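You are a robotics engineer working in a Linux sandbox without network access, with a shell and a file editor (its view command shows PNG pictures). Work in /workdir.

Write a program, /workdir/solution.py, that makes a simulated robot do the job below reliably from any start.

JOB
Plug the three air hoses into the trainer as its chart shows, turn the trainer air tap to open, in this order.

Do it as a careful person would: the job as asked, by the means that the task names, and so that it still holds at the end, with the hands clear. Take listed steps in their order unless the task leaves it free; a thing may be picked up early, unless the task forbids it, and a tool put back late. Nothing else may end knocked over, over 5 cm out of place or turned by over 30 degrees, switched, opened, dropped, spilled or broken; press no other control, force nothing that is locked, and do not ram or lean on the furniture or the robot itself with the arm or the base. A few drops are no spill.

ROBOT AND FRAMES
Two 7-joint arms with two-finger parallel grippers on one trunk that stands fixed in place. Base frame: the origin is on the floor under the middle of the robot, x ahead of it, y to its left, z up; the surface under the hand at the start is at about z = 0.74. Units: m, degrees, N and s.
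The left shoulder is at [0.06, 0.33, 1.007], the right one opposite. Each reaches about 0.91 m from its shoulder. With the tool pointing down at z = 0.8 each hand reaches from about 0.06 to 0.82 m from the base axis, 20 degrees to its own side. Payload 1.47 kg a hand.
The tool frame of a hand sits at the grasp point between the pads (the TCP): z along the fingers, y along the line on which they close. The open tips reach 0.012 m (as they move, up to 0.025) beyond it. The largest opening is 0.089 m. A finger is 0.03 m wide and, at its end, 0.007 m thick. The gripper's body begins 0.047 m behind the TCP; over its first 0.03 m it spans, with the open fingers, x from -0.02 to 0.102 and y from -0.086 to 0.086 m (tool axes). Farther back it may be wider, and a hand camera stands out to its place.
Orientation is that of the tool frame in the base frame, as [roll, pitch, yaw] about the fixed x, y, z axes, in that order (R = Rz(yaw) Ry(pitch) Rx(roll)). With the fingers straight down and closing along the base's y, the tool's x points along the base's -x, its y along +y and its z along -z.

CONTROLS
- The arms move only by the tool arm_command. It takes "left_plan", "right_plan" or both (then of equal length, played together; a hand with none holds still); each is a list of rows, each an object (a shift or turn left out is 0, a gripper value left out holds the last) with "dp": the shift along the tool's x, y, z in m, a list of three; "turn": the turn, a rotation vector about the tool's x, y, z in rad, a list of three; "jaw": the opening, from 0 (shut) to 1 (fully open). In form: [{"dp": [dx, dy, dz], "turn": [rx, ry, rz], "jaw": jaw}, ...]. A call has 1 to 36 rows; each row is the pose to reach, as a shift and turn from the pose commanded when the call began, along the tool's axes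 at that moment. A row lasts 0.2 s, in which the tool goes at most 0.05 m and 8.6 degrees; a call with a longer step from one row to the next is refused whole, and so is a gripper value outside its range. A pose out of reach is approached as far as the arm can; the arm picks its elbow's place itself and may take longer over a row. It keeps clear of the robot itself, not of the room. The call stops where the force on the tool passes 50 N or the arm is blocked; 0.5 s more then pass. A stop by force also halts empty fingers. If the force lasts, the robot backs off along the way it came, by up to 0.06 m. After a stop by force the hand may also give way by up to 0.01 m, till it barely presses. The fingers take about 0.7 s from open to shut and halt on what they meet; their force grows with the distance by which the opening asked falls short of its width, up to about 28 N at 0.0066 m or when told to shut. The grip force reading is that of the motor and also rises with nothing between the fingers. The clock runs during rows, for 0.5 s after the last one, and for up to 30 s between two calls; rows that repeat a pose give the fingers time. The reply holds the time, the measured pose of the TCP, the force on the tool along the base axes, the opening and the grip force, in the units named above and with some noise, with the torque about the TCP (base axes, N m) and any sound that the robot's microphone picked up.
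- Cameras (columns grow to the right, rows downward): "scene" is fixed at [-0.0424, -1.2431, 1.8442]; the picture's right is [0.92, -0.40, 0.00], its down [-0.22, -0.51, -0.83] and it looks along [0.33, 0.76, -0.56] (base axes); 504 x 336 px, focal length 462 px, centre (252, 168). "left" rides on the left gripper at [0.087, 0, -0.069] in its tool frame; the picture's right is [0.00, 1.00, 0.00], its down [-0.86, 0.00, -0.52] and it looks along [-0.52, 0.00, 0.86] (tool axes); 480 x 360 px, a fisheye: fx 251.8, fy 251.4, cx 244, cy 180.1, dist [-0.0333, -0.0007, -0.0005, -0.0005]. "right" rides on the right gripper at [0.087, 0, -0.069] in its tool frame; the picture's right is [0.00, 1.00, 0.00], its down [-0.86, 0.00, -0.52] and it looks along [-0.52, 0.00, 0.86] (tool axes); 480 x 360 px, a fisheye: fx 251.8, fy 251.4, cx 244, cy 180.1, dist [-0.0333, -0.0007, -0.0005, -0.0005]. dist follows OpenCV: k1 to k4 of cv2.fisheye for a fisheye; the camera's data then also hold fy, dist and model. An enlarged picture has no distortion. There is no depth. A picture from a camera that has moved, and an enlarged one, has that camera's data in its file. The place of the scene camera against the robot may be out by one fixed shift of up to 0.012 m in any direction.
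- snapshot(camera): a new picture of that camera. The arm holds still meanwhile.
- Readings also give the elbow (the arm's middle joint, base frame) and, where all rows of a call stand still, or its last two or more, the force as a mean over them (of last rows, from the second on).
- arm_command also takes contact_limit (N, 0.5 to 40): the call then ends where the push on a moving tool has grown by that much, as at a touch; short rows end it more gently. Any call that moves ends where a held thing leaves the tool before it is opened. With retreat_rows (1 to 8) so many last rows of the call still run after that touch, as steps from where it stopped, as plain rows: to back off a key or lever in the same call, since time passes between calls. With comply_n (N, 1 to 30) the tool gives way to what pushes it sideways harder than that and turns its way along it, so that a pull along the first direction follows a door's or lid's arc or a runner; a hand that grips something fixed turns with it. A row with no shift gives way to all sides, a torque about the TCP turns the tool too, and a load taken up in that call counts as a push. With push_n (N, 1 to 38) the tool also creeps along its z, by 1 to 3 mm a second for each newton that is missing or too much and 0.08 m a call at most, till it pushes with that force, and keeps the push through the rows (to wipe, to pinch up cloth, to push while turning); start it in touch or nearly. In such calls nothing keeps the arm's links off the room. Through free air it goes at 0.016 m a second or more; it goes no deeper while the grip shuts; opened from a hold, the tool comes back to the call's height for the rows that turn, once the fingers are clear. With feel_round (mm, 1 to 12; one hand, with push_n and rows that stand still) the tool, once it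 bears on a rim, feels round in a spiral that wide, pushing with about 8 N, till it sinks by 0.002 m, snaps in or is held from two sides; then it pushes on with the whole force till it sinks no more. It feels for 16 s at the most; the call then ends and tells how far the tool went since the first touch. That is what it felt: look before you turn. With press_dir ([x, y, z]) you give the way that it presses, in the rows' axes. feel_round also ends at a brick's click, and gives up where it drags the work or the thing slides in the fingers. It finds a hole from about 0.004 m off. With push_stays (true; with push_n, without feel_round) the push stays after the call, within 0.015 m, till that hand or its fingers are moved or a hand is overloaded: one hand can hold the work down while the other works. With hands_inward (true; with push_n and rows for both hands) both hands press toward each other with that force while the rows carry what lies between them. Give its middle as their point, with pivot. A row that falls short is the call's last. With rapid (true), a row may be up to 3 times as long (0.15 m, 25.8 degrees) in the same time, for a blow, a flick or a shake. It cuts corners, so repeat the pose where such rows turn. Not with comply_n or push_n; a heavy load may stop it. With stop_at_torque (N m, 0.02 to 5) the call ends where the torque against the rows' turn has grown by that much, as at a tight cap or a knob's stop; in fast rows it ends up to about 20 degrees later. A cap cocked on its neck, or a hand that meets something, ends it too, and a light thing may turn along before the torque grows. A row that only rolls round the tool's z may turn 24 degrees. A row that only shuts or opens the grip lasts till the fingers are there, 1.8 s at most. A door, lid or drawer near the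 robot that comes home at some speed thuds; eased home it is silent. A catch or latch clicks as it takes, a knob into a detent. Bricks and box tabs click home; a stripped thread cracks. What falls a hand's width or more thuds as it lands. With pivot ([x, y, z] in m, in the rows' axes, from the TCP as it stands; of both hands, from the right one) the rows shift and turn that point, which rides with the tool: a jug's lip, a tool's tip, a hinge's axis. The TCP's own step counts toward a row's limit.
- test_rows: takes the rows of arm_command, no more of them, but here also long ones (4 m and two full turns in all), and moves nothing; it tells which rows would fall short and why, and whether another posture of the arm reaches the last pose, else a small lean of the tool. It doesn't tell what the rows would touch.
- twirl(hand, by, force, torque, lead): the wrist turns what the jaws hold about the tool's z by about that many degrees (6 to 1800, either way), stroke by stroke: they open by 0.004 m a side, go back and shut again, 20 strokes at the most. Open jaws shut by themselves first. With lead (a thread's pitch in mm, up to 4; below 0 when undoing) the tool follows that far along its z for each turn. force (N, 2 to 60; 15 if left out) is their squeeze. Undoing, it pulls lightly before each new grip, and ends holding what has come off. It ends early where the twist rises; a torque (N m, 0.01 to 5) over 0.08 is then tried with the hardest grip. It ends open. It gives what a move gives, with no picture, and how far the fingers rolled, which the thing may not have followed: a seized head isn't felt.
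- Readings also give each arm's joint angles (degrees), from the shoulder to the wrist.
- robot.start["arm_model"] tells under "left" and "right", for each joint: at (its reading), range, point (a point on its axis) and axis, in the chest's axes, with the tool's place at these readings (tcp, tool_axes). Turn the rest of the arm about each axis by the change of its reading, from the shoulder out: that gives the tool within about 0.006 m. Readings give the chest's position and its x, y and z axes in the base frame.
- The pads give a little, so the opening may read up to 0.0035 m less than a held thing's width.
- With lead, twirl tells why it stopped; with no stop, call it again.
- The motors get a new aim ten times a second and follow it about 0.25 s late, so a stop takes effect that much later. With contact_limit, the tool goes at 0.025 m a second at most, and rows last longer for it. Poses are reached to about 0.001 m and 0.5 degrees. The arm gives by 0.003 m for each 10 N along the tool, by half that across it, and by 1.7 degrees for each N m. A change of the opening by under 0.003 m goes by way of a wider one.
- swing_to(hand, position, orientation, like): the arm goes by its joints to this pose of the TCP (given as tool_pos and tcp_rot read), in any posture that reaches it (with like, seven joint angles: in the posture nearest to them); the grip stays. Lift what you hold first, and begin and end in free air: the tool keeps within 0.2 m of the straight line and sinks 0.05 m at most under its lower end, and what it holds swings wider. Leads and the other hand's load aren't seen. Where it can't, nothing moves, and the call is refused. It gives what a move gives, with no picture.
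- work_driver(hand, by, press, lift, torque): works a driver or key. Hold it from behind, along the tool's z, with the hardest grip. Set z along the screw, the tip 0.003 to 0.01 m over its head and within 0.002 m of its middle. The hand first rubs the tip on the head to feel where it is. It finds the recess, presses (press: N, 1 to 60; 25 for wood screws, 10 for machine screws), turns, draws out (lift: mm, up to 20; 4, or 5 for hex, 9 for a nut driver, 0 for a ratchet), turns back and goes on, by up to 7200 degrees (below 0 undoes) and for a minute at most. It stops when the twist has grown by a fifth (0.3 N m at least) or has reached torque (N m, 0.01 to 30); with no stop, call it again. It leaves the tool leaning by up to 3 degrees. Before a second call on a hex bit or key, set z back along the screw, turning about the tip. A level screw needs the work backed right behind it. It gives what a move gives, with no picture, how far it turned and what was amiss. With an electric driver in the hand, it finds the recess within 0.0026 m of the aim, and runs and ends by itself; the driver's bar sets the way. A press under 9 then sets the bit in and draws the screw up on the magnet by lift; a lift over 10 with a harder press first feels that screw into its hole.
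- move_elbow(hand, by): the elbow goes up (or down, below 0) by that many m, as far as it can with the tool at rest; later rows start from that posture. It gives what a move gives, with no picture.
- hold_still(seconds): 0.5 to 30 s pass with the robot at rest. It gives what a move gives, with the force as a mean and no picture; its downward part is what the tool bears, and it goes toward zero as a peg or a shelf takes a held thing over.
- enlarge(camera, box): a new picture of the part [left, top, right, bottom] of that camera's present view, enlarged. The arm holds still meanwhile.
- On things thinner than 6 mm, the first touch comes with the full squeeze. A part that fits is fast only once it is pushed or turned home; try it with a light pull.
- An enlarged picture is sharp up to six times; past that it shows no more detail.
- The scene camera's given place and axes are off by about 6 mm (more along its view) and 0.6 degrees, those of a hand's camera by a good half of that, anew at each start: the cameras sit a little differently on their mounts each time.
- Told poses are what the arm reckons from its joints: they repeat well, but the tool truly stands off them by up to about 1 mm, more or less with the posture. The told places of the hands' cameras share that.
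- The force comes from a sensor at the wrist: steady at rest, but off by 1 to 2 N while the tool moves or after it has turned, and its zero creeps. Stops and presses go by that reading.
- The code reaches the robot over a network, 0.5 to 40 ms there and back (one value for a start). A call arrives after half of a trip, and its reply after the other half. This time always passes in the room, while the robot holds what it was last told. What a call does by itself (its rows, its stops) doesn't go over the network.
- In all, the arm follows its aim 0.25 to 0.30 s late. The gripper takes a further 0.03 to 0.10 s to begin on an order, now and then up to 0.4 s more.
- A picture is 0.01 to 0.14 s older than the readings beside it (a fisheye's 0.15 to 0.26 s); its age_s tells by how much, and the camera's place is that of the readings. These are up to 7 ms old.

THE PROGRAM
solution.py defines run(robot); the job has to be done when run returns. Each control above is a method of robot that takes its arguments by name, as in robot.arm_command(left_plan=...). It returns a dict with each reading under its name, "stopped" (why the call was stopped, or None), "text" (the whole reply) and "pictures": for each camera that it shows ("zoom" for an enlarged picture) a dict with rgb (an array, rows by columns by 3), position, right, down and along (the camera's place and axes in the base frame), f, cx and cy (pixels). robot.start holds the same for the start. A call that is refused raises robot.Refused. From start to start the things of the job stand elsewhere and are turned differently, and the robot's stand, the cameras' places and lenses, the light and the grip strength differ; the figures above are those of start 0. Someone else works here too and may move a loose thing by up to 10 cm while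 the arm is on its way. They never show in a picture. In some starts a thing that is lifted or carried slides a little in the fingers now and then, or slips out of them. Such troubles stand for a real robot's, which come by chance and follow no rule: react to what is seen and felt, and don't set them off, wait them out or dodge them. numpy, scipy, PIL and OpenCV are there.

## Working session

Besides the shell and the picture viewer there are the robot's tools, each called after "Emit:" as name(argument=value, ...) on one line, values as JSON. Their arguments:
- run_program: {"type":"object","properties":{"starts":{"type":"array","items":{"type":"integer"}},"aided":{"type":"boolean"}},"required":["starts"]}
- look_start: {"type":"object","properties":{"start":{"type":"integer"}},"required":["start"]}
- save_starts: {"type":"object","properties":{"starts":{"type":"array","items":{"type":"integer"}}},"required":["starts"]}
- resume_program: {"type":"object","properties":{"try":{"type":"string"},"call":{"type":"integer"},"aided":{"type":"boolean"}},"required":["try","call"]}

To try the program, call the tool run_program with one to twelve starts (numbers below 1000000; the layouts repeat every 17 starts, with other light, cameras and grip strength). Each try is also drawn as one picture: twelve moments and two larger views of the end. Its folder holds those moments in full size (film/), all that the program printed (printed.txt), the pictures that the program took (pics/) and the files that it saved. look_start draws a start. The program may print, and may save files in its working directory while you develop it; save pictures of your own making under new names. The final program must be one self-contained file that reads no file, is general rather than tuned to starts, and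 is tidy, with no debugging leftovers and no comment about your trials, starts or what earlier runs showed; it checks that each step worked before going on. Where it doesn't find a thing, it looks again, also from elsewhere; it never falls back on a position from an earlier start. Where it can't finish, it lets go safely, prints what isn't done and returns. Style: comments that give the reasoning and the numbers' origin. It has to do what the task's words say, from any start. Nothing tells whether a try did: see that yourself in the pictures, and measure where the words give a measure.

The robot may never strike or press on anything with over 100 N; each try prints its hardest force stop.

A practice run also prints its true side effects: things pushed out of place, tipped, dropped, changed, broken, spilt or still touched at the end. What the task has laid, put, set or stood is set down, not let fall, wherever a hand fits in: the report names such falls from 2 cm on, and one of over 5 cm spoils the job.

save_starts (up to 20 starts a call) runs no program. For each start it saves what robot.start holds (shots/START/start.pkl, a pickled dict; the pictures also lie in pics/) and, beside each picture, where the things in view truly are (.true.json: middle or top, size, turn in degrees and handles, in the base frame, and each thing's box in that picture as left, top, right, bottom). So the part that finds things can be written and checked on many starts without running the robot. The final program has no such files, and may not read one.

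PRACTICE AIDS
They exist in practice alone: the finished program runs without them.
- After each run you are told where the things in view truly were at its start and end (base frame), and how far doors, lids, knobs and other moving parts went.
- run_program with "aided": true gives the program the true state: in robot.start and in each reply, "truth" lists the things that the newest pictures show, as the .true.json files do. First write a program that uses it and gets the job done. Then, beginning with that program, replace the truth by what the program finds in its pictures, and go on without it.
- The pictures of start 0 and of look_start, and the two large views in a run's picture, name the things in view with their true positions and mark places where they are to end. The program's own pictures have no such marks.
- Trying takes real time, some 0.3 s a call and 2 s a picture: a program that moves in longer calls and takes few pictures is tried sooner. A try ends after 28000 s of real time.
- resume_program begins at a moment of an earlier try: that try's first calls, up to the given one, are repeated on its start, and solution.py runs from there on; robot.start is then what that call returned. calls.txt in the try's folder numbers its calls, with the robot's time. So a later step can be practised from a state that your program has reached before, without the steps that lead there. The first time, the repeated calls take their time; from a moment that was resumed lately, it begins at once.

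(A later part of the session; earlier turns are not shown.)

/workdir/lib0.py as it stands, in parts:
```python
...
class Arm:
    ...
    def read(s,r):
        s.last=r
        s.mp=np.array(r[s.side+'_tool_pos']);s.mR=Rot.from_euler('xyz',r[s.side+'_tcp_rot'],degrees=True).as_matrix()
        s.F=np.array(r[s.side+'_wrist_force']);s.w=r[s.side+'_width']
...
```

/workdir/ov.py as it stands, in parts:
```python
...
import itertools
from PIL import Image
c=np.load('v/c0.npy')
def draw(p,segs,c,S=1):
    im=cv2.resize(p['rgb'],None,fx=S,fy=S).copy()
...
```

View /workdir/v/a.png

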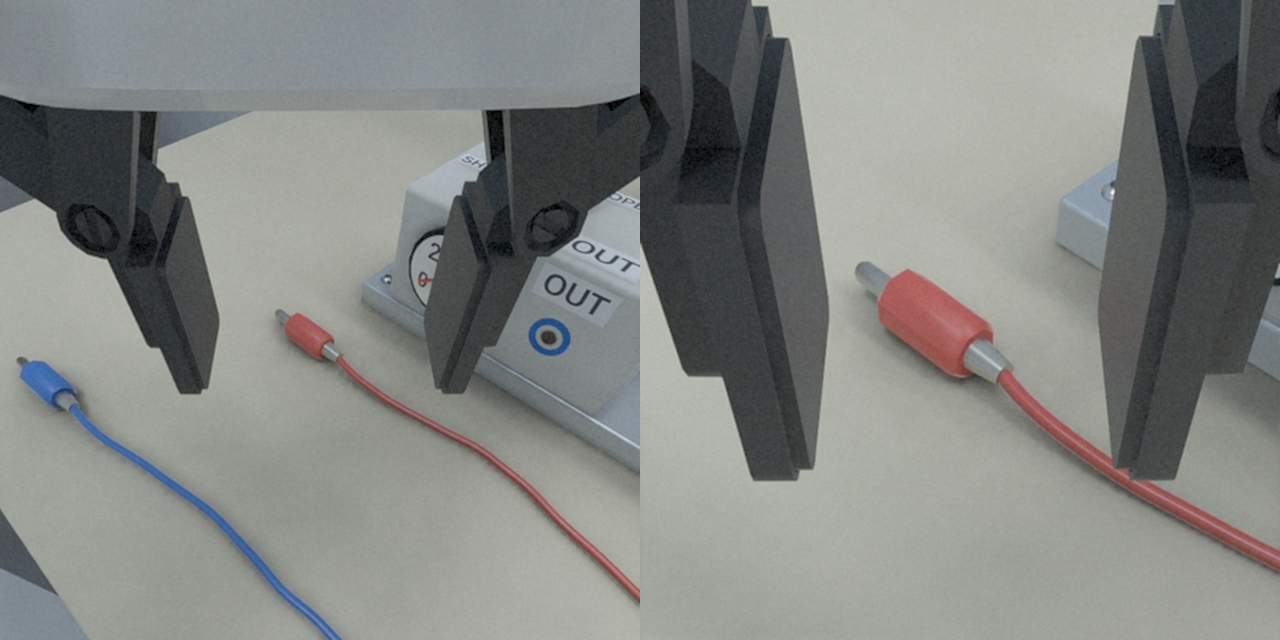

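```bash
cd /workdir; mkdir -p src; cat > src/p1.py <<'EOF'
"""Plug the three air hoses into the trainer as its chart shows, then open the air tap.

The trainer is found by its six blue port rings, which, together with the fingertips,
also calibrate both hand cameras. Each hose is taken by both plugs at once, so that it
falls into a loop and no loose end is shoved about. A plug is measured on the table,
again in the fingers and once more in its port. The tap is turned last.

Units are metres, degrees and newtons. Every frame here has x ahead, y left and z up:
  hand     origin between the fingertips, fingers along -z, camera behind (at -x)
  plug     origin on the front face of its coloured body, metal stem along +x
  trainer  origin on the table under the valve's middle port, x into the front face
  camera   x along the view, y to the picture's right, z to its bottom
"""
import itertools

import cv2
import numpy as np
from scipy import ndimage
from scipy.optimize import least_squares
from scipy.spatial import cKDTree
from scipy.spatial.transform import Rotation

# ---- The robot, from its description -------------------------------------------------
TABLE_Z = 0.74                      # first guess only; the port rings give the real height
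SHOULDER = np.array([0.06, 0.33])   # the left one; the right one is mirrored
MAX_OPENING = 0.089
TIP_BEYOND_TCP = 0.025              # holds for openings of up to about 0.04
TOOL_AXES = np.diag([-1.0, 1.0, -1.0])      # the tool's axes in the hand frame
FINGER_HALF_WIDTH = 0.016
FINGER_THICKNESS = 0.007

# ---- The trainer, measured in calibrated pictures (trainer frame) ---------------------
PORT_NAMES = ("OUT", "4", "1", "2", "A", "B")       # left to right, as on the chart
PORTS = np.array([[0.0, y, 0.042] for y in (0.168, 0.055, 0.0, -0.055, -0.155, -0.255)])
RING_RADII = (0.006, 0.0095)
TAP_TOP = np.array([0.040, 0.205, 0.100])           # middle of the red bar's top face
TAP_SIZE = np.array([0.040, 0.010, 0.012])
TRAINER_BOXES = np.array([                          # lowest and highest corner
    [[-0.003, -0.297, 0.0], [0.090, 0.272, 0.014]],     # base plate
    [[0.000, 0.135, 0.0], [0.064, 0.255, 0.076]],       # supply
    [[-0.006, 0.198, 0.02], [0.000, 0.242, 0.066]],     # its gauge
    [[0.020, 0.185, 0.0], [0.060, 0.225, 0.101]],       # its tap
    [[0.000, -0.085, 0.0], [0.064, 0.085, 0.076]],      # valve
    [[0.028, -0.065, 0.0], [0.056, 0.065, 0.096]],      # its button and silencers
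    [[0.000, -0.280, 0.0], [0.064, -0.130, 0.076]],     # cylinder block
    [[0.024, -0.300, 0.0], [0.058, -0.130, 0.110]],     # cylinder and rod
])

# ---- The hoses, measured in the same way (plug frame) --------------------------------
COLOURS = ("red", "yellow", "blue")
HOSE_LENGTH = 0.43                  # between the two ferrules
PLUG_HALF = 0.0074                  # the body is an octagon, 14.8 mm across its flats
BODY_LENGTH = 0.028
STEM_LENGTH = 0.014
FERRULE_END = -0.038
#GRIP#

# ======================================================================================
# Geometry
# ======================================================================================
class Pose:
    """A place and three turns: yaw about z, tilt (nose up), lean (top to the right)."""

    def __init__(self, pos, yaw=0.0, tilt=0.0, lean=0.0):
        self.pos = np.array(pos, float)
        self.yaw, self.tilt, self.lean = yaw, tilt, lean
        self.values = np.r_[self.pos, yaw, tilt, lean]
        self.rot = Rotation.from_euler("ZYX", [yaw, -tilt, lean], degrees=True).as_matrix()

    @staticmethod
    def of(values):
        return Pose(values[:3], *values[3:])

    @staticmethod
    def from_matrix(pos, rot, near_yaw=0.0):
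        yaw, pitch, lean = Rotation.from_matrix(rot).as_euler("ZYX", degrees=True)
        return Pose(pos, wrapped(yaw, near_yaw), -pitch, lean)

    def out(self, points):
        """Points of this frame, given in the outer one."""
        return np.asarray(points) @ self.rot.T + self.pos

    def into(self, points):
        """Points of the outer frame, given in this one."""
        return (np.asarray(points) - self.pos) @ self.rot

    def __matmul__(self, other):
        return Pose.from_matrix(self.out(other.pos), self.rot @ other.rot, self.yaw + other.yaw)

    def inverse(self):
        return Pose.from_matrix(-self.pos @ self.rot, self.rot.T, -self.yaw)

    def ahead(self, distance):
        return self @ Pose([distance, 0, 0])

    def at_height(self, z):
        return Pose([*self.pos[:2], z], self.yaw, self.tilt, self.lean)


def wrapped(angle, near=0.0):
    """The same direction, within half a turn of another angle."""
    return (angle - near + 180.0) % 360.0 - 180.0 + near


def grid(xs, ys, z):
    x, y = np.meshgrid(xs, ys, indexing="ij")
    return np.stack([x, y, np.full_like(x, z, dtype=float)], axis=-1)


def box_corners(low, high):
    return np.array(list(itertools.product(*zip(low, high))))


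def lathe(profile, sides):
    """Corners of a faceted solid round the x axis, from (x, radius) pairs; a flat is on top."""
    angles = (np.arange(sides) + 0.5) * 2 * np.pi / sides
    return np.array([[x, r * np.cos(a), r * np.sin(a)] for x, r in profile for a in angles])


PLUG_BODY = lathe([(0, 0.008), (0.002 - BODY_LENGTH, 0.008), (-BODY_LENGTH, 0.0068)], 8)
PLUG_FERRULE = lathe([(-BODY_LENGTH, 0.004), (FERRULE_END, 0.003)], 16)
PLUG_STEM = lathe([(0, 0.003), (STEM_LENGTH, 0.003)], 16)


# ======================================================================================
# Seeing
# ======================================================================================
class View:
    """A hand camera's picture. Its place is reckoned from the hand's reading and the
    calibrated mount, so what it shows is in the very frame in which that hand moves."""

    def __init__(self, picture, hand):
        self.lens = picture
        self.hand = hand
        self.hand_pose = hand.pose
        self.rgb = cv2.GaussianBlur((picture["rgb"] * hand.balance).astype(np.float32), (0, 0), 0.7)

    @property
    def camera(self):
        return self.hand_pose @ self.hand.mount

    def project(self, points, mount=None):
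        camera = self.camera if mount is None else self.hand_pose @ mount
        return lens_pixels(self.lens, camera.into(points))

    def scale(self, point):
        """Pixels per metre at a point."""
        return self.lens["f"] / self.camera.into(point)[0]

    def on_plane(self, pixel, point, normal):
        """Where the ray of a pixel of an enlarged picture meets a plane."""
        camera, lens = self.camera, self.lens
        ray = camera.rot @ [lens["f"], pixel[0] - lens["cx"], pixel[1] - lens["cy"]]
        return camera.pos + ray * np.dot(point - camera.pos, normal) / np.dot(ray, normal)

    def purity(self, colour):
        """About 0.75 on a hose of this colour, in light or shade, and under 0.25 on the table."""
        r, g, b = cv2.split(self.rgb)
        high, low = {"red": (r, np.maximum(g, b)), "yellow": (np.minimum(r, g), b),
                     "blue": (b, r)}[colour]
        return (high - low) / (high + 12.0)     # the 12 keeps grain in the dark from counting


def lens_pixels(lens, points):
    """Pixels of points given in the camera frame."""
    depth, across = points[..., :1], points[..., 1:]
    if lens.get("model") == "fisheye":
        radius = np.linalg.norm(across, axis=-1, keepdims=True) + 1e-9
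        angle = np.arctan2(radius, depth)
        flat = across / radius * angle * np.polyval([*lens["dist"][::-1], 1.0], angle ** 2)
    else:
        flat = across / np.maximum(depth, 1e-3)
    return flat * [lens["f"], lens.get("fy", lens["f"])] + [lens["cx"], lens["cy"]]


def sample(image, pixels, mode="constant"):
    return ndimage.map_coordinates(image, [pixels[..., 1], pixels[..., 0]], order=1, mode=mode)


def silhouette(view, pose, corners, spacing=0.001):
    """Outline of a convex solid: points in its own frame, outward normals in the picture."""
    pixels = view.project(pose.out(corners))
    order = cv2.convexHull(pixels.astype(np.float32), returnPoints=False).ravel()
    points, normals = [], []
    for a, b in zip(order, np.roll(order, -1)):
        side = pixels[b] - pixels[a]
        length = np.linalg.norm(side)
        count = round(length / (spacing * view.scale(pose.pos)))
        for k in range(count):
            points.append(corners[a] + (corners[b] - corners[a]) * (k + 0.5) / count)
            normals.append([side[1] / length, -side[0] / length])
    return np.reshape(points, (-1, 3)), np.reshape(normals, (-1, 2))


def covered(view, pose, corners, points, margin):
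    """Which points appear inside a convex solid's outline, by at least a margin."""
    hull = cv2.convexHull(view.project(pose.out(corners)).astype(np.float32))
    inside = [cv2.pointPolygonTest(hull, tuple(p), True) for p in view.project(pose.out(points))]
    return np.array(inside) > margin * view.scale(pose.pos)


def edge_offsets(image, pixels, normals, reach):
    """How far along each normal the image falls most steeply, and a weight for that edge."""
    steps = np.arange(-reach - 1, reach + 1.01, 0.25)
    profiles = sample(image, pixels[:, None] + normals[:, None] * steps[:, None], "nearest")
    fall = -ndimage.gaussian_filter1d(profiles, 4, axis=1, order=1, mode="nearest")
    strength = fall.max(axis=1)
    return steps[fall.argmax(axis=1)], np.clip(strength / (np.median(strength) + 1e-9), 0, 1)


def rough_shift(image, pixels, normals, reach, band):
    """The shift of an outline that leaves the image high just inside it and low just outside."""
    steps = np.arange(-reach, reach + 1e-6, band / 2)
    shifts = grid(steps, steps, 0).reshape(-1, 1, 3)[..., :2]
    soft = cv2.GaussianBlur(image, (0, 0), band / 2)
    contrast = (sample(soft, pixels + shifts - band * normals, "nearest")
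                - sample(soft, pixels + shifts + band * normals, "nearest"))
    # The root makes many weak edges count for more than a few strong ones.
    return shifts[np.cbrt(contrast).mean(axis=1).argmax(), 0]


def match_outline(image, pixels, normals, reach, band):
    """The shift in pixels that lays an outline on the image's edges, or None if none does."""
    shift = rough_shift(image, pixels, normals, reach, band)
    offsets, weights = edge_offsets(image, pixels + shift, normals, 1.5 * band)
    # The third unknown lets the outline swell, as blur and a wrong distance make it do.
    terms = np.c_[normals, np.ones(len(normals))]
    found = least_squares(lambda x: weights * (terms @ x - offsets), np.zeros(3), loss="cauchy").x
    agree = np.abs(terms @ found - offsets) < max(1.0, 0.3 * band)
    return shift + found[:2] if agree.mean() > 0.6 else None


def blueness(view):
    """Sets the port rings off from the grey blocks and from the duller navy valve alike."""
    return view.rgb[..., 2] - view.rgb[..., :2].mean(axis=-1)


def find_trainer(view):
    """The trainer's pose to a few millimetres, from the row of rings in one picture, or None."""
    cell = 0.002
    places = grid(np.arange(0.3, 0.85, cell), np.arange(-0.6, 0.6, cell), TABLE_Z + PORTS[0, 2])
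    image = blueness(view)
    middle = sample(image, view.project(places))
    contrasts = []
    for spoke in lathe([(0, np.mean(RING_RADII))], 12):
        beyond = sample(image, view.project(places + 1.7 * spoke))
        contrasts.append(sample(image, view.project(places + spoke)) - np.maximum(beyond, middle))
    # A ring stands out nearly all the way round, which no hose or plug does.
    rings = ndimage.maximum_filter(np.sort(contrasts, axis=0)[2].clip(0), 3)
    rings = ndimage.gaussian_filter(np.sqrt(rings), 1.0)
    best_total, best = 0.0, None
    for yaw in np.arange(-25, 25.1, 0.5):
        cells = Pose([0, 0, 0], yaw).out(PORTS)[:, :2] / cell
        votes = np.array([ndimage.shift(rings, -c, order=0) for c in cells])
        i, j = np.unravel_index(votes.sum(axis=0).argmax(), rings.shape)
        if votes[:, i, j].sum() > best_total:
            best_total = votes[:, i, j].sum()
            # Four rings of the unevenly spaced row fix which is which.
            enough = np.sum(votes[:, i, j] > max(1.8, 0.4 * votes[:, i, j].max())) >= 4
            best = Pose([*places[i, j, :2], TABLE_Z], yaw) if enough else None
    return best


def find_ring(view, port, reach):
    """The pixel of the middle of a port's ring, or None."""
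    middle, scale = view.project(port.pos), view.scale(port.pos)
    border = 1.3 * RING_RADII[1] * scale
    if scale < 0 or np.any(middle < border) or np.any(middle > np.array(view.rgb.shape[1::-1]) - border):
        return None
    (inner, inward), (outer, outward) = (
        silhouette(view, port, lathe([(0, radius)], 24)) for radius in RING_RADII)
    shift = match_outline(blueness(view), view.project(port.out(np.r_[inner, outer])),
                          np.r_[-inward, outward], reach * scale, 0.0012 * scale)
    return None if shift is None else middle + shift


def find_fingertip(view, opening, side, reach):
    """A point on a fingertip (base frame) and the pixel that shows it, or None."""
    # Edges that the camera sees against the table: the finger's outer side and end, then
    # the pad's lower and far edge. The pad ends 1.5 mm short of the tip.
    rear, outer = -FINGER_HALF_WIDTH, FINGER_THICKNESS
    edges = np.array([[[rear, outer, 0.016], [rear, outer, 0.001]],
                      [[rear, outer - 0.0008, 0], [rear, 0.0028, 0]],
                      [[-0.013, 0, 0.0015], [0.013, 0, 0.0015]],
                      [[0.015, 0, 0.004], [0.015, 0, 0.016]]])
    edges = view.hand_pose.out((edges + [0, opening / 2, 0]) * [1, side, 1])
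    ends = view.project(edges)
    along = ends[:, 1] - ends[:, 0]
    normals = side * along[:, ::-1] * [-1, 1] / np.linalg.norm(along, axis=1, keepdims=True)
    pixels = np.concatenate([np.linspace(a, b, 10) for a, b in ends])
    point, scale = edges[1, 0], view.scale(edges[1, 0])
    darkness = -np.sqrt(view.rgb.max(axis=-1))
    shift = match_outline(darkness, pixels, np.repeat(normals, 10, axis=0),
                          reach * scale, 0.0012 * scale)
    return None if shift is None else (point, view.project(point) + shift)


def plug_outline(view, pose):
    """The border of a plug's coloured body, part of which a metal end may hide."""
    points, normals = silhouette(view, pose, PLUG_BODY)
    seen_from = pose.into(view.camera.pos)[0]
    if -BODY_LENGTH < seen_from < 0:
        return points, normals
    metal = PLUG_STEM if seen_from > 0 else PLUG_FERRULE
    cut, cut_normals = silhouette(view, pose, metal)
    shown = ~covered(view, pose, metal, points, -0.0005)
    cutting = covered(view, pose, PLUG_BODY, cut, 0.0005)
    return np.r_[points[shown], cut[cutting]], np.r_[normals[shown], -cut_normals[cutting]]


def fit_plug(views, colour, frame, guess, spread):
    """Fit a plug's pose, given in a frame, to its outline in enlarged pictures.

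    spread tells how far each of the six values may be from the guess. Returns the pose
    and the share of the outline that lies on an edge.
    """
    images = [view.purity(colour) for view in views]
    spread = np.array(spread)

    def posed(change):
        return Pose.of(guess.values + change * spread)

    def misses(change, edges):
        pose = frame @ posed(change)
        return np.concatenate([
            np.sum((view.project(pose.out(points)) - targets) * normals, axis=1) / scale
            for view, scale, points, normals, targets in edges])

    change = np.zeros(6)
    for search, reach in ((0.009, 0.0015), (0, 0.0015), (0, 0.001), (0, 0.001)):
        pose = frame @ posed(change)
        edges, weights = [], []
        for view, image in zip(views, images):
            scale = view.scale(pose.pos)
            points, normals = plug_outline(view, pose)
            pixels = view.project(pose.out(points))
            if search:
                pixels += rough_shift(image, pixels, normals, search * scale, 0.001 * scale)
            offsets, weight = edge_offsets(image, pixels, normals, reach * scale)
            edges.append((view, scale, points, normals, pixels + normals * offsets[:, None]))
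            # An edge counts only if it has the plug's colour on its inner side.
            inner = sample(image, edges[-1][-1] - 0.0008 * scale * normals)
            weights.extend(weight * (inner > 0.3))
        weights = np.array(weights)
        noise = 0.2 * reach
        change = least_squares(lambda c: np.r_[weights * misses(c, edges) / noise, c],
                               change, loss="soft_l1").x
    return posed(change), np.mean((np.abs(misses(change, edges)) < 0.0005) & (weights > 0.2))


def find_bodies(mask, cell):
    """Plug bodies in a top-down mask of one colour: (middle in cells, yaw) of each."""
    mask = ndimage.binary_closing(mask, iterations=2)
    # Only a plug is 9 mm thick; a hose is half of that.
    size = round(0.009 / cell) | 1
    disc = cv2.getStructuringElement(cv2.MORPH_ELLIPSE, (size, size))
    labels, count = ndimage.label(ndimage.binary_opening(mask, disc))
    soft = ndimage.gaussian_filter(mask.astype(float), 0.001 / cell)
    body = grid([-0.012, 0.012], [-0.005, 0, 0.005], 0)
    flanks = grid([-0.01, 0, 0.01], [-0.011, 0.011], 0)
    hose = grid(np.arange(-0.042, -0.026, 0.002), [0.0], 0)     # leaves straight, at the back
    yaws = np.arange(-180, 180, 2.0)
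    found = []
    for label in range(1, count + 1):
        cells = np.argwhere(labels == label)
        if not 150e-6 < len(cells) * cell ** 2 < 1100e-6:       # 415 mm2 from straight above
            continue
        middle = cells.mean(axis=0)
        scores = []
        for yaw in yaws:
            turn = Pose([*middle, 0], yaw)
            on_body, on_flanks, on_hose = (
                sample(soft, turn.out(part / cell)[..., 1::-1]).mean() for part in (body, flanks, hose))
            scores.append(on_body - on_flanks + on_hose)
        found.append((max(scores), middle, yaws[np.argmax(scores)]))
    return sorted(found, key=lambda body: -body[0])


def map_hose(view, trainer, colour, filled_ports):
    """What a picture shows of a hose on the table: its loose plugs' poses and its points."""
    cell = 0.001
    # The table top as far as a hose can lie on it, seen from straight above.
    places = grid(np.arange(-0.32, 0.07, cell), np.arange(-0.56, 0.56, cell), PLUG_HALF)
    image = view.purity(colour)
    # The trainer has parts in all three colours, and plugs in their ports aren't loose.
    seated = [(port - [0.031, 0.009, 0.009], port + [0, 0.009, 0.009]) for port in PORTS[filled_ports]]
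    for low, high in [*TRAINER_BOXES[1:], *seated]:
        outline = view.project(trainer.out(box_corners(low - 0.002, high + 0.002)))
        cv2.fillConvexPoly(image, cv2.convexHull(outline.clip(-9999, 9999).astype(np.int32)), 0.0)
    mask = sample(image, view.project(trainer.out(places))) > 0.38
    plugs = [(trainer @ Pose(places[0, 0] + [*middle * cell, 0], yaw)).ahead(BODY_LENGTH / 2)
             for _, middle, yaw in find_bodies(mask, cell)]
    return plugs, trainer.out(places[mask])
EOF
cat > t1.py <<'EOF'
import sys,pickle,json,time;sys.path.insert(0,'src')
from p1 import *
np.set_printoptions(precision=4,suppress=True,linewidth=170)
class H:pass
def mk(pic,p,R,mount=None,bal=1):
    h=H();h.pose=Pose.from_matrix(p+R@[0,0,0.025],R@TOOL_AXES);h.balance=bal
    h.mount=mount or Pose([-0.087,0,0.094],0,-58.84,0);return View(pic,h)
if __name__=='__main__':
  for i in range(17):
    s=pickle.load(open(f'shots/{i}/start.pkl','rb'))
    th={}
    for c in ['left','right','scene']:
        for t in json.load(open(f'shots/{i}/pics/000_{c}.true.json'))['things']: th[(t['name'],tuple(t['centre']))]=t
    tap=[k[1] for k in th if 'tap' in k[0]][0];T=Pose([tap[0]-0.04,tap[1]-0.205,0.74])
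    for side in ['left','right']:
        a=(s['pictures'][side],np.array(s[side+'_tool_pos']),Rotation.from_euler('xyz',s[side+'_tcp_rot'],degrees=True).as_matrix())
        v=mk(*a);t0=time.time();tr=find_trainer(v);t1=time.time()
        px=v.project(T.out(grid(np.arange(-0.15,-0.02,0.01),np.arange(-0.2,0.2,0.01),0)));tc=np.array([np.median(sample(v.rgb[...,k],px)) for k in range(3)])
        v=mk(*a,bal=tc[0]*np.array([1,0.95,0.85])/tc)
        o=[]
        for col in COLOURS:
            P,_=map_hose(v,T,col,[]);tt=[t for k,t in th.items() if k[0]==col+' hose plug']
            for p in P:
                c=p.ahead(-0.012).pos;t=min(tt,key=lambda t:np.linalg.norm(c-t['centre']));ty=t['yaw']+(90 if t['centre'][1]>0.05 else -90)
                o.append(f"{col[0]}{np.linalg.norm(c-t['centre'])*1000:.0f}/{wrapped(p.yaw-ty):.0f}")
        print(i,side[0],None if tr is None else ((tr.pos-T.pos)[:2]*1000).round(),tc.round(),*o,f'{t1-t0:.1f} {time.time()-t1:.1f}')
EOF
python3 t1.py
```

```text
0 l None [159. 161. 150.] r7/179 r8/3 y8/-178 y11/0 b6/179 b7/1 2.2 0.9
0 r None [166. 165. 151.] r3/1 r12/-173 y1/0 y5/0 b12/-171 b3/3 2.7 1.1
1 l None [165. 165. 148.] r0/178 r5/4 y4/-179 y7/3 b2/-180 b1/176 2.8 1.2
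1 r None [198. 188. 161.] r1/0 r3/174 y3/-179 y3/177 b2/-180 b1/-2 2.7 1.5
2 l None [186. 175. 149.] r8/179 r1/1 y8/179 y5/-1 b9/177 b2/-9 2.1 1.6
2 r None [187. 176. 149.] r6/177 r5/-1 y6/179 y3/179 b5/1 b4/7 2.0 0.9
3 l None [161. 146. 132.] r6/179 r9/5 y6/-180 y9/-1 b6/-3 2.8 1.0
3 r None [160. 153. 141.] r8/171 r6/177 y7/-178 y7/-1 b7/176 b8/179 2.6 1.1
4 l None [154. 159. 152.] r12/-178 r22/0 y14/178 y25/6 b9/178 b14/0 3.0 1.3
4 r None [162. 161. 156.] r7/0 r2/2 y1/2 y2/178 b4/2 b6/178 3.0 1.8
5 l None [163. 152. 136.] r6/-177 r2/179 y6/-174 y5/3 b4/179 b3/-1 3.3 1.4
5 r None [171. 163. 147.] r9/171 r7/3 y5/3 y7/176 b11/173 b6/-3 2.7 1.3
6 l None [193. 180. 161.] r3/1 r3/-1 y4/2 y5/0 b2/177 b3/-1 2.8 1.2
6 r None [207. 196. 175.] r4/177 r5/-179 y5/0 y3/-178 b4/-171 b4/1 2.0 0.8
7 l None [186. 177. 158.] r1/-179 r7/-179 y1/179 y5/6 b3/-3 b5/-7 2.1 0.8
7 r None [181. 173. 153.] r3/1 r1/1 y1/2 y3/1 b1/179 b2/-1 1.7 0.8
8 l None [194. 196. 183.] r2/2 r2/10 y6/179 y3/7 b7/178 b2/-6 2.1 0.8
8 r None [195. 197. 184.] r5/-180 r6/2 y5/179 y2/-179 b1/-180 b5/-180 2.0 0.8
9 l None [164. 159. 150.] r2/3 r3/-180 y2/-1 y4/-177 b3/176 b5/-179 2.4 0.9
9 r None [179. 174. 164.] r6/-180 r6/-177 y7/-177 y5/177 b4/2 b6/179 2.0 0.7
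10 l None [194. 194. 176.] r8/-179 r10/-11 y10/179 y11/9 b7/-179 b10/5 1.7 0.8
10 r None [224. 228. 205.] r6/-169 r6/-7 y6/177 y7/-3 b7/-169 b4/-7 2.0 1.1
11 l [ 2. -2.] [219. 213. 193.] r7/179 r15/12 y3/-3 y14/7 b4/177 b11/6 2.8 1.0
11 r None [218. 206. 182.] r3/-180 r4/177 y4/175 y3/1 b8/-9 b2/0 2.7 0.9
12 l None [199. 186. 160.] r8/-180 r2/-6 y9/-180 y5/0 b9/177 b2/1 1.9 1.2
12 r None [208. 190. 164.] r2/2 r8/178 y2/0 y7/178 b9/173 b2/1 2.3 0.9
13 l None [154. 145. 132.] r10/177 r8/17 y10/-178 y8/171 b9/177 b6/177 1.9 1.0
13 r None [136. 127. 115.] r3/-1 r4/175 y3/174 y7/5 b3/179 b6/175 2.1 1.2
14 l None [175. 171. 158.] r2/0 r3/-179 y4/-179 y6/173 b2/-175 b3/11 2.2 0.8
14 r None [132. 129. 117.] r5/-177 r7/-176 y3/175 y7/179 b3/179 b7/-179 1.8 0.8
15 l None [207. 197. 171.] r13/2 r7/-179 y9/-2 y20/1 b7/2 b12/0 2.3 1.5
15 r None [187. 180. 158.] r6/0 r2/-177 y10/1 y4/0 b6/2 b3/-172 2.2 1.1
16 l None [206. 198. 180.] r8/179 r10/-179 y8/177 y13/1 b6/179 b10/-3 2.1 0.8
16 r None [177. 165. 148.] r3/179 r10/179 y4/-175 y7/1 b4/179 b6/-1 1.9 0.8
```

```bash
cd /workdir; python3 - <<'EOF'
s=open('src/p1.py').read()
s=s.replace('''def find_bodies(mask, cell):
    """Plug bodies in a top-down mask of one colour: (middle in cells, yaw) of each."""
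    mask = ndimage.binary_closing(mask, iterations=2)
''','''def find_bodies(purity, cell):
    """Plug bodies in a top-down map of one colour: (score, middle in cells, yaw), best first."""
    mask = ndimage.binary_closing(purity > 0.38, iterations=2)
''').replace('''    soft = ndimage.gaussian_filter(mask.astype(float), 0.001 / cell)
''','''    soft = ndimage.gaussian_filter(purity.clip(0, 0.5), 0.001 / cell)
''').replace('''    mask = sample(image, view.project(trainer.out(places))) > 0.38
''','''    purity = sample(image, view.project(trainer.out(places)))
''').replace('''find_bodies(mask, cell)]
    return plugs, trainer.out(places[mask])''','''find_bodies(purity, cell)]
    # From afar a thin hose is paled by blur, so it is told by how it stands out.
    hose = (ndimage.white_tophat(purity, 25) > 0.13) & (purity > 0.2)
    return plugs, trainer.out(places[hose])''')
open('src/p1.py','w').write(s)
s=open('t1.py').read().replace("tr=find_trainer(v)","tr=None").replace("P,_=map_hose(v,T,col,[]);","P,pts=map_hose(v,T,col,[]);q=(T.into(pts)[:,:2]*1000+[320,560]).round().astype(int);M[q[:,0],q[:,1]]=dict(red=(255,0,0),yellow=(255,255,0),blue=(0,128,255))[col];").replace("        o=[]\n","        o=[];M=np.zeros((392,1122,3),np.uint8);MS.append(M)\n").replace("  for i in range(17):","  MS=[]\n  for i in range(17):").replace("print(i,side[0],","(lambda *a:print(*a) if len(o)!=6 or any(abs(int(x.split('/')[1]))>15 for x in o) else 0)(i,side[0],")
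s+='''  from PIL import Image
  Image.fromarray(np.vstack([np.hstack([m[::-1,::-1] for m in MS[r*4:r*4+4]]) for r in range(8)])).resize((1496,1045),Image.LANCZOS).save('v/a.png')
'''
open('t1.py','w').write(s)
EOF
python3 t1.py
cat > t2.py <<'EOF'
from t1 import *
from PIL import Image
L=pickle.load(open('runs/003_start0/log.pkl','rb'))
T=Pose([0.536,0.07,0.74])
for p in L:
    v=mk(p,p['p'],p['R'])
    if p['tag']=='ring':
        tr=find_trainer(v);print(None if tr is None else tr.values,[ None if (u:=find_ring(v,T@Pose(q),0.008)) is None else (u-v.project(T.out(q))).round(1) for q in PORTS])
    if p['tag']=='finger' and 0.01<p['w']<0.07:
        print(p['w'],[None if (r:=find_fingertip(v,p['w'],s,0.012)) is None else (r[1]-v.project(r[0]))/v.scale(r[0])*1000 for s in (1,-1)])
EOF
python3 t2.py
```

```text
3 l None [161. 146. 132.] r4/-1 r9/1 y3/-2 y9/1 b6/1 0.0 0.8
None [array([-2.1,  5.6]), array([0.8, 7.7]), None, None, None, None]
None [None, array([-1.7,  4.4]), array([0. , 5.3]), None, None, None]
None [None, None, None, array([-2.4,  4.2]), array([0.5, 6.1]), None]
None [None, None, None, None, array([-2.3,  2.8]), array([0.6, 4.6])]
None [None, None, None, array([-2.6,  1. ]), array([-1.1,  1.8]), array([0.2, 2.5])]
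[0.54  0.068 0.74  0.    0.    0.   ] [array([-2.4,  2. ]), array([-0.8,  2.9]), array([-0.1,  3.3]), array([0.6, 3.4]), None, None]
None [None, array([-2.9,  2.7]), array([-0.9,  3.8]), None, None, None]
None [None, array([-3.6,  4.1]), array([-2.3,  4.9]), None, None, None]
None [None, array([-1.8,  2. ]), array([-0.4,  3.7]), array([1.3, 5.7]), None, None]
None [None, array([-0.5,  4.1]), array([0.9, 4. ]), None, None, None]
None [None, array([-2.2,  5. ]), array([-0.3,  5.5]), None, None, None]
0.0619 [array([0.2163, 6.4885]), array([-1.3763,  6.6005])]
0.036 [array([-0.5149,  3.9604]), array([-0.4194,  4.0772])]
0.0149 [array([-0.5106,  3.5658]), array([-0.4009,  3.6075])]
```

View /workdir/v/a.png

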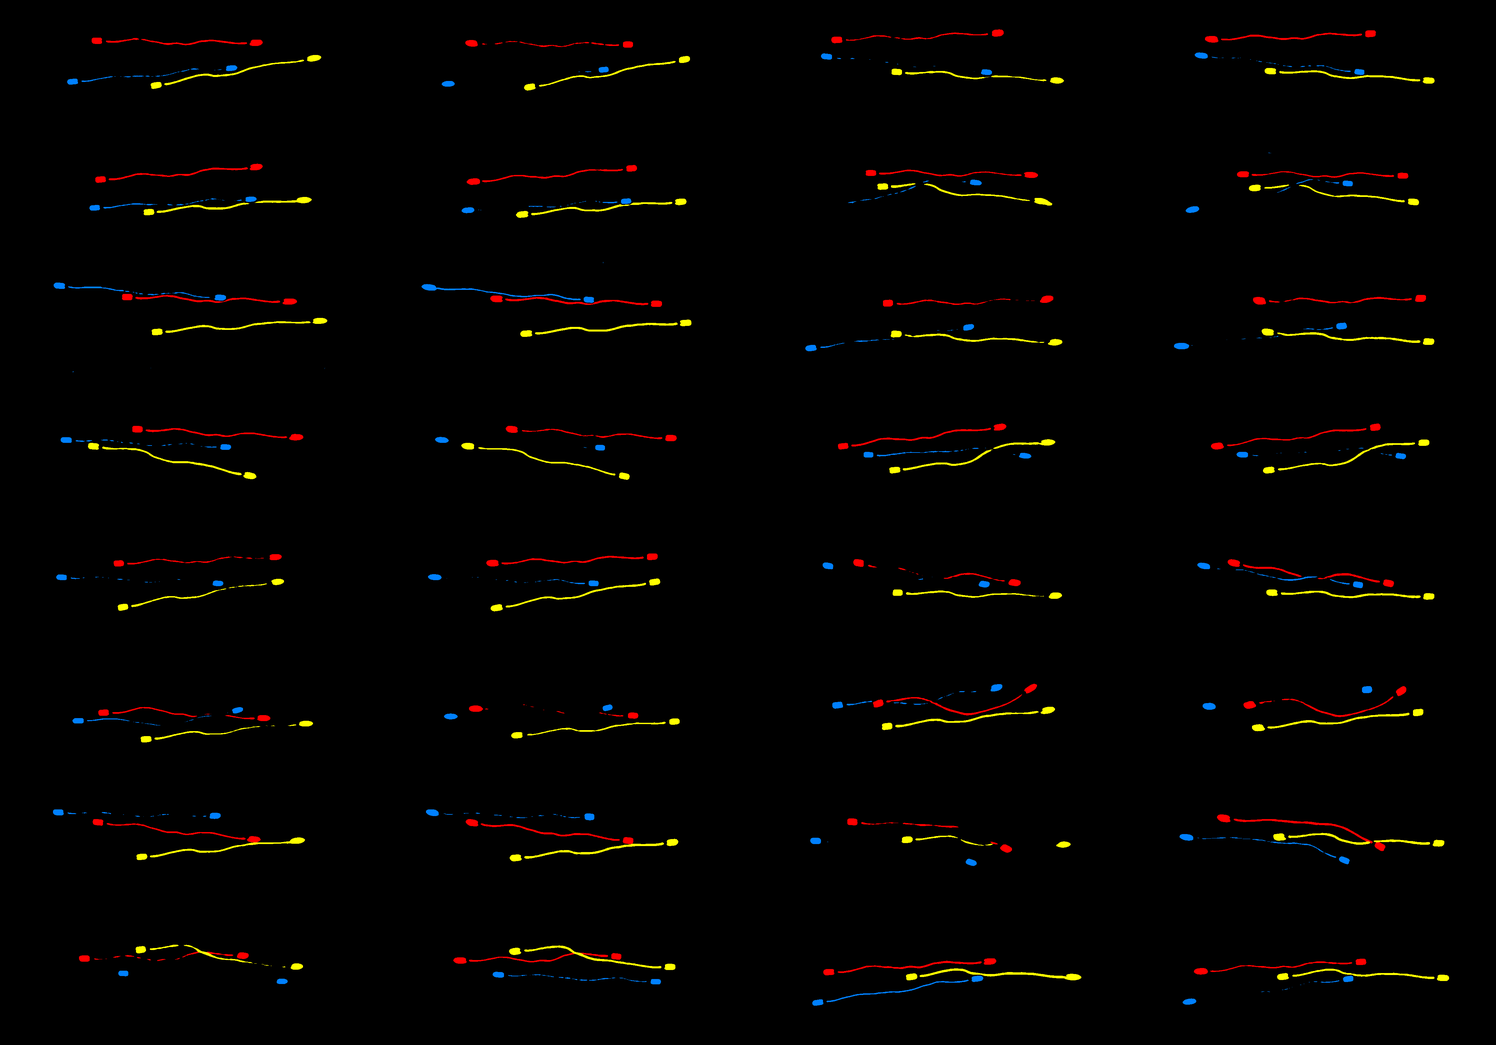

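```bash
cd /workdir; cat > t3.py <<'EOF'
from t1 import *
from PIL import Image
L=pickle.load(open('runs/003_start0/log.pkl','rb'))
T=Pose([0.536,0.07,0.74]);O=[]
for p in L:
    v=mk(p,p['p'],p['R'])
    if p['tag']=='ring':
        O+=[(v,j,u) for j,q in enumerate(PORTS) if (u:=find_ring(v,T@Pose(q),0.008)) is not None]
m0=O[0][0].hand.mount.values
for free in (1,0):
    f=lambda x:np.concatenate([v.project(Pose.of(T.values[:4]+x[6:]*free).out(PORTS[j]),Pose.of(m0+x[:6]))-u for v,j,u in O])
    s=least_squares(f,np.zeros(10),x_scale=[.001]*3+[1]*3+[.001]*3+[1]);print(s.x,s.fun.std())
M=Pose.of(m0+s.x[:6])
for p in L:
    v=mk(p,p['p'],p['R'],M)
    if p['tag']=='finger' and 0.01<p['w']<0.04:
        print(p['w'],[None if (r:=find_fingertip(v,p['w'],s,0.012)) is None else (r[1]-v.project(r[0]))/v.scale(r[0])*1000 for s in (1,-1)])
        rear,outer=-0.016,0.007;dz=0.00075 if p['w']>0.03 else 0
        edges = np.array([[[rear, outer, 0.016], [rear, outer, 0.001]],[[rear, outer - 0.0008, 0], [rear, 0.0028, 0]],[[-0.013, 0, 0.0015], [0.013, 0, 0.0015]],[[0.015, 0, 0.004], [0.015, 0, 0.016]]])
        for side in (1,-1):
            e=v.hand_pose.out((edges+[0,p['w']/2,dz])*[1,side,1]);ends=v.project(e);al=ends[:,1]-ends[:,0];n=side*al[:,::-1]*[-1,1]/np.linalg.norm(al,axis=1,keepdims=True)
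            px=np.concatenate([np.linspace(a,b,10) for a,b in ends]);o,w=edge_offsets(-v.rgb.max(-1),px,np.repeat(n,10,0),12)
            print(np.median(o.reshape(4,10),1)/v.scale(e[1,0])*1000)
def show(v,pose):
    im=v.lens['rgb'].copy();pts,n=plug_outline(v,pose)
    for u in v.project(pose.out(np.r_[pts,[[0.014,0,0]]])):cv2.circle(im,tuple((u*16).astype(int)),16,(0,255,0),-1,cv2.LINE_AA,4)
    return im[::-1,::-1][:,100:380]
V=[mk(p,p['p'],p['R'],M) for p in L if p['tag']=='plug'];I=Pose([0,0,0]);ims=[]
for idx in ([0,1],[0,2],[0,4],[2,3],[0,1,2,3,4]):
    t0=time.time();q,sc=fit_plug([V[i] for i in idx],'red',I,Pose([0.482,0.361,0.7474],85),[0.01,0.01,0.003,10,5,0]);print(idx,q.values,sc,time.time()-t0)
ims+=[show(V[i],q) for i in (0,1)]
for p in pickle.load(open('runs/004_start0/log.pkl','rb'))[:15]:
    if p['side']=='left':
        v=mk(p,p['p'],p['R'],M);col='red' if len(ims)<7 else 'blue'
        q,sc=fit_plug([v],col,v.hand_pose,Pose([0.02,0,0.003]),[0.004,0.001,0.004,2,8,2]);print(p['tag'],q.values,(v.hand_pose@q).values,round(sc,2));ims.append(show(v,v.hand_pose@q))
Image.fromarray(np.vstack([np.hstack(ims[:6]),np.hstack(ims[6:12])])).save('v/a.png')
EOF
python3 t3.py
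```

```text
[-0.0029 -0.0006  0.001   0.3332  0.1108  0.6699  0.0002 -0.0007  0.0005 -0.1248] 0.6386224429557766
[-0.0031  0.      0.0006  0.3508  0.0817  0.6223  0.      0.      0.      0.    ] 0.7072349236825058
0.036 [array([0.1452, 2.5322]), array([-0.5746,  2.2188])]
[-0.3993 -1.8766  0.2795  0.2995]
[-0.0399 -1.7147 -0.1396 -0.2991]
0.0149 [array([-0.0547,  1.9861]), array([-0.374,  1.747])]
[-0.2809 -1.8461  0.2007  0.2408]
[ 0.0802 -1.7645 -0.2607 -0.3609]
[0, 1] [ 0.4855  0.3583  0.7471 89.008  -3.5794  0.    ] 0.9574468085106383 0.2717912197113037
[0, 2] [ 0.4856  0.3583  0.7474 88.821  -1.1819  0.    ] 0.898876404494382 0.2079324722290039
[0, 4] [ 0.4854  0.3581  0.7475 89.6539 -3.2576  0.    ] 0.9572192513368984 0.2230846881866455
[2, 3] [ 0.4854  0.3586  0.7478 89.3223  0.0882  0.    ] 0.8362573099415205 0.2556154727935791
[0, 1, 2, 3, 4] [ 0.4855  0.3585  0.7474 89.033  -1.4453  0.    ] 0.8930957683741648 0.46593379974365234
pre [ 0.018  -0.0005  0.0047 -0.2866 -2.5125 -0.1102] [ 0.4855  0.357   0.7467 88.9222 -2.6135  0.0895] 0.85
held [ 0.023  -0.0004  0.0027 -1.3853  1.3512 -1.0402] [ 0.4853  0.362   0.7445 87.8077  1.2439 -0.7426] 0.68
front [ 0.0265 -0.0003  0.0012 -0.1053  9.7686 -0.3523] [ 0.5255  0.1258  0.7783  0.0774  9.8684 -0.2506] 0.89
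in [0.0262 0.0006 0.001  1.906  7.3329 1.5159] [0.543  0.1257 0.7775 1.7782 6.8397 1.7339] 0.68
rel [ 0.0186 -0.0004  0.0058 -0.2892 -2.3979  0.4463] [ 0.5355  0.1248  0.7824 -0.3892 -2.3979  0.4463] 0.77
pre [ 0.0197 -0.0013  0.0059  0.1534 -2.4548 -0.3258] [ 0.3615  0.4299  0.7478 94.762  -2.7542 -0.1248] 0.88
held [ 0.0218 -0.0003  0.0039  0.7763  0.1062  1.5481] [ 0.3604  0.4319  0.7459 95.3761 -0.1924  1.6522] 0.8
front [ 0.0263 -0.0003  0.0011 -0.0881  5.0407 -0.1843] [ 0.524   0.238   0.7777 -0.1793  4.9409 -0.2849] 0.81
in [ 0.0226 -0.0002  0.0007  0.9757  0.8537  0.9651] [0.5385 0.2379 0.777  0.8771 0.1521 0.877 ] 0.56
rel [ 0.0221  0.0002  0.008  -0.1993  6.1081 -0.0832] [ 0.5368  0.2379  0.7845 -0.3779  6.0087 -0.2846] 0.85
```

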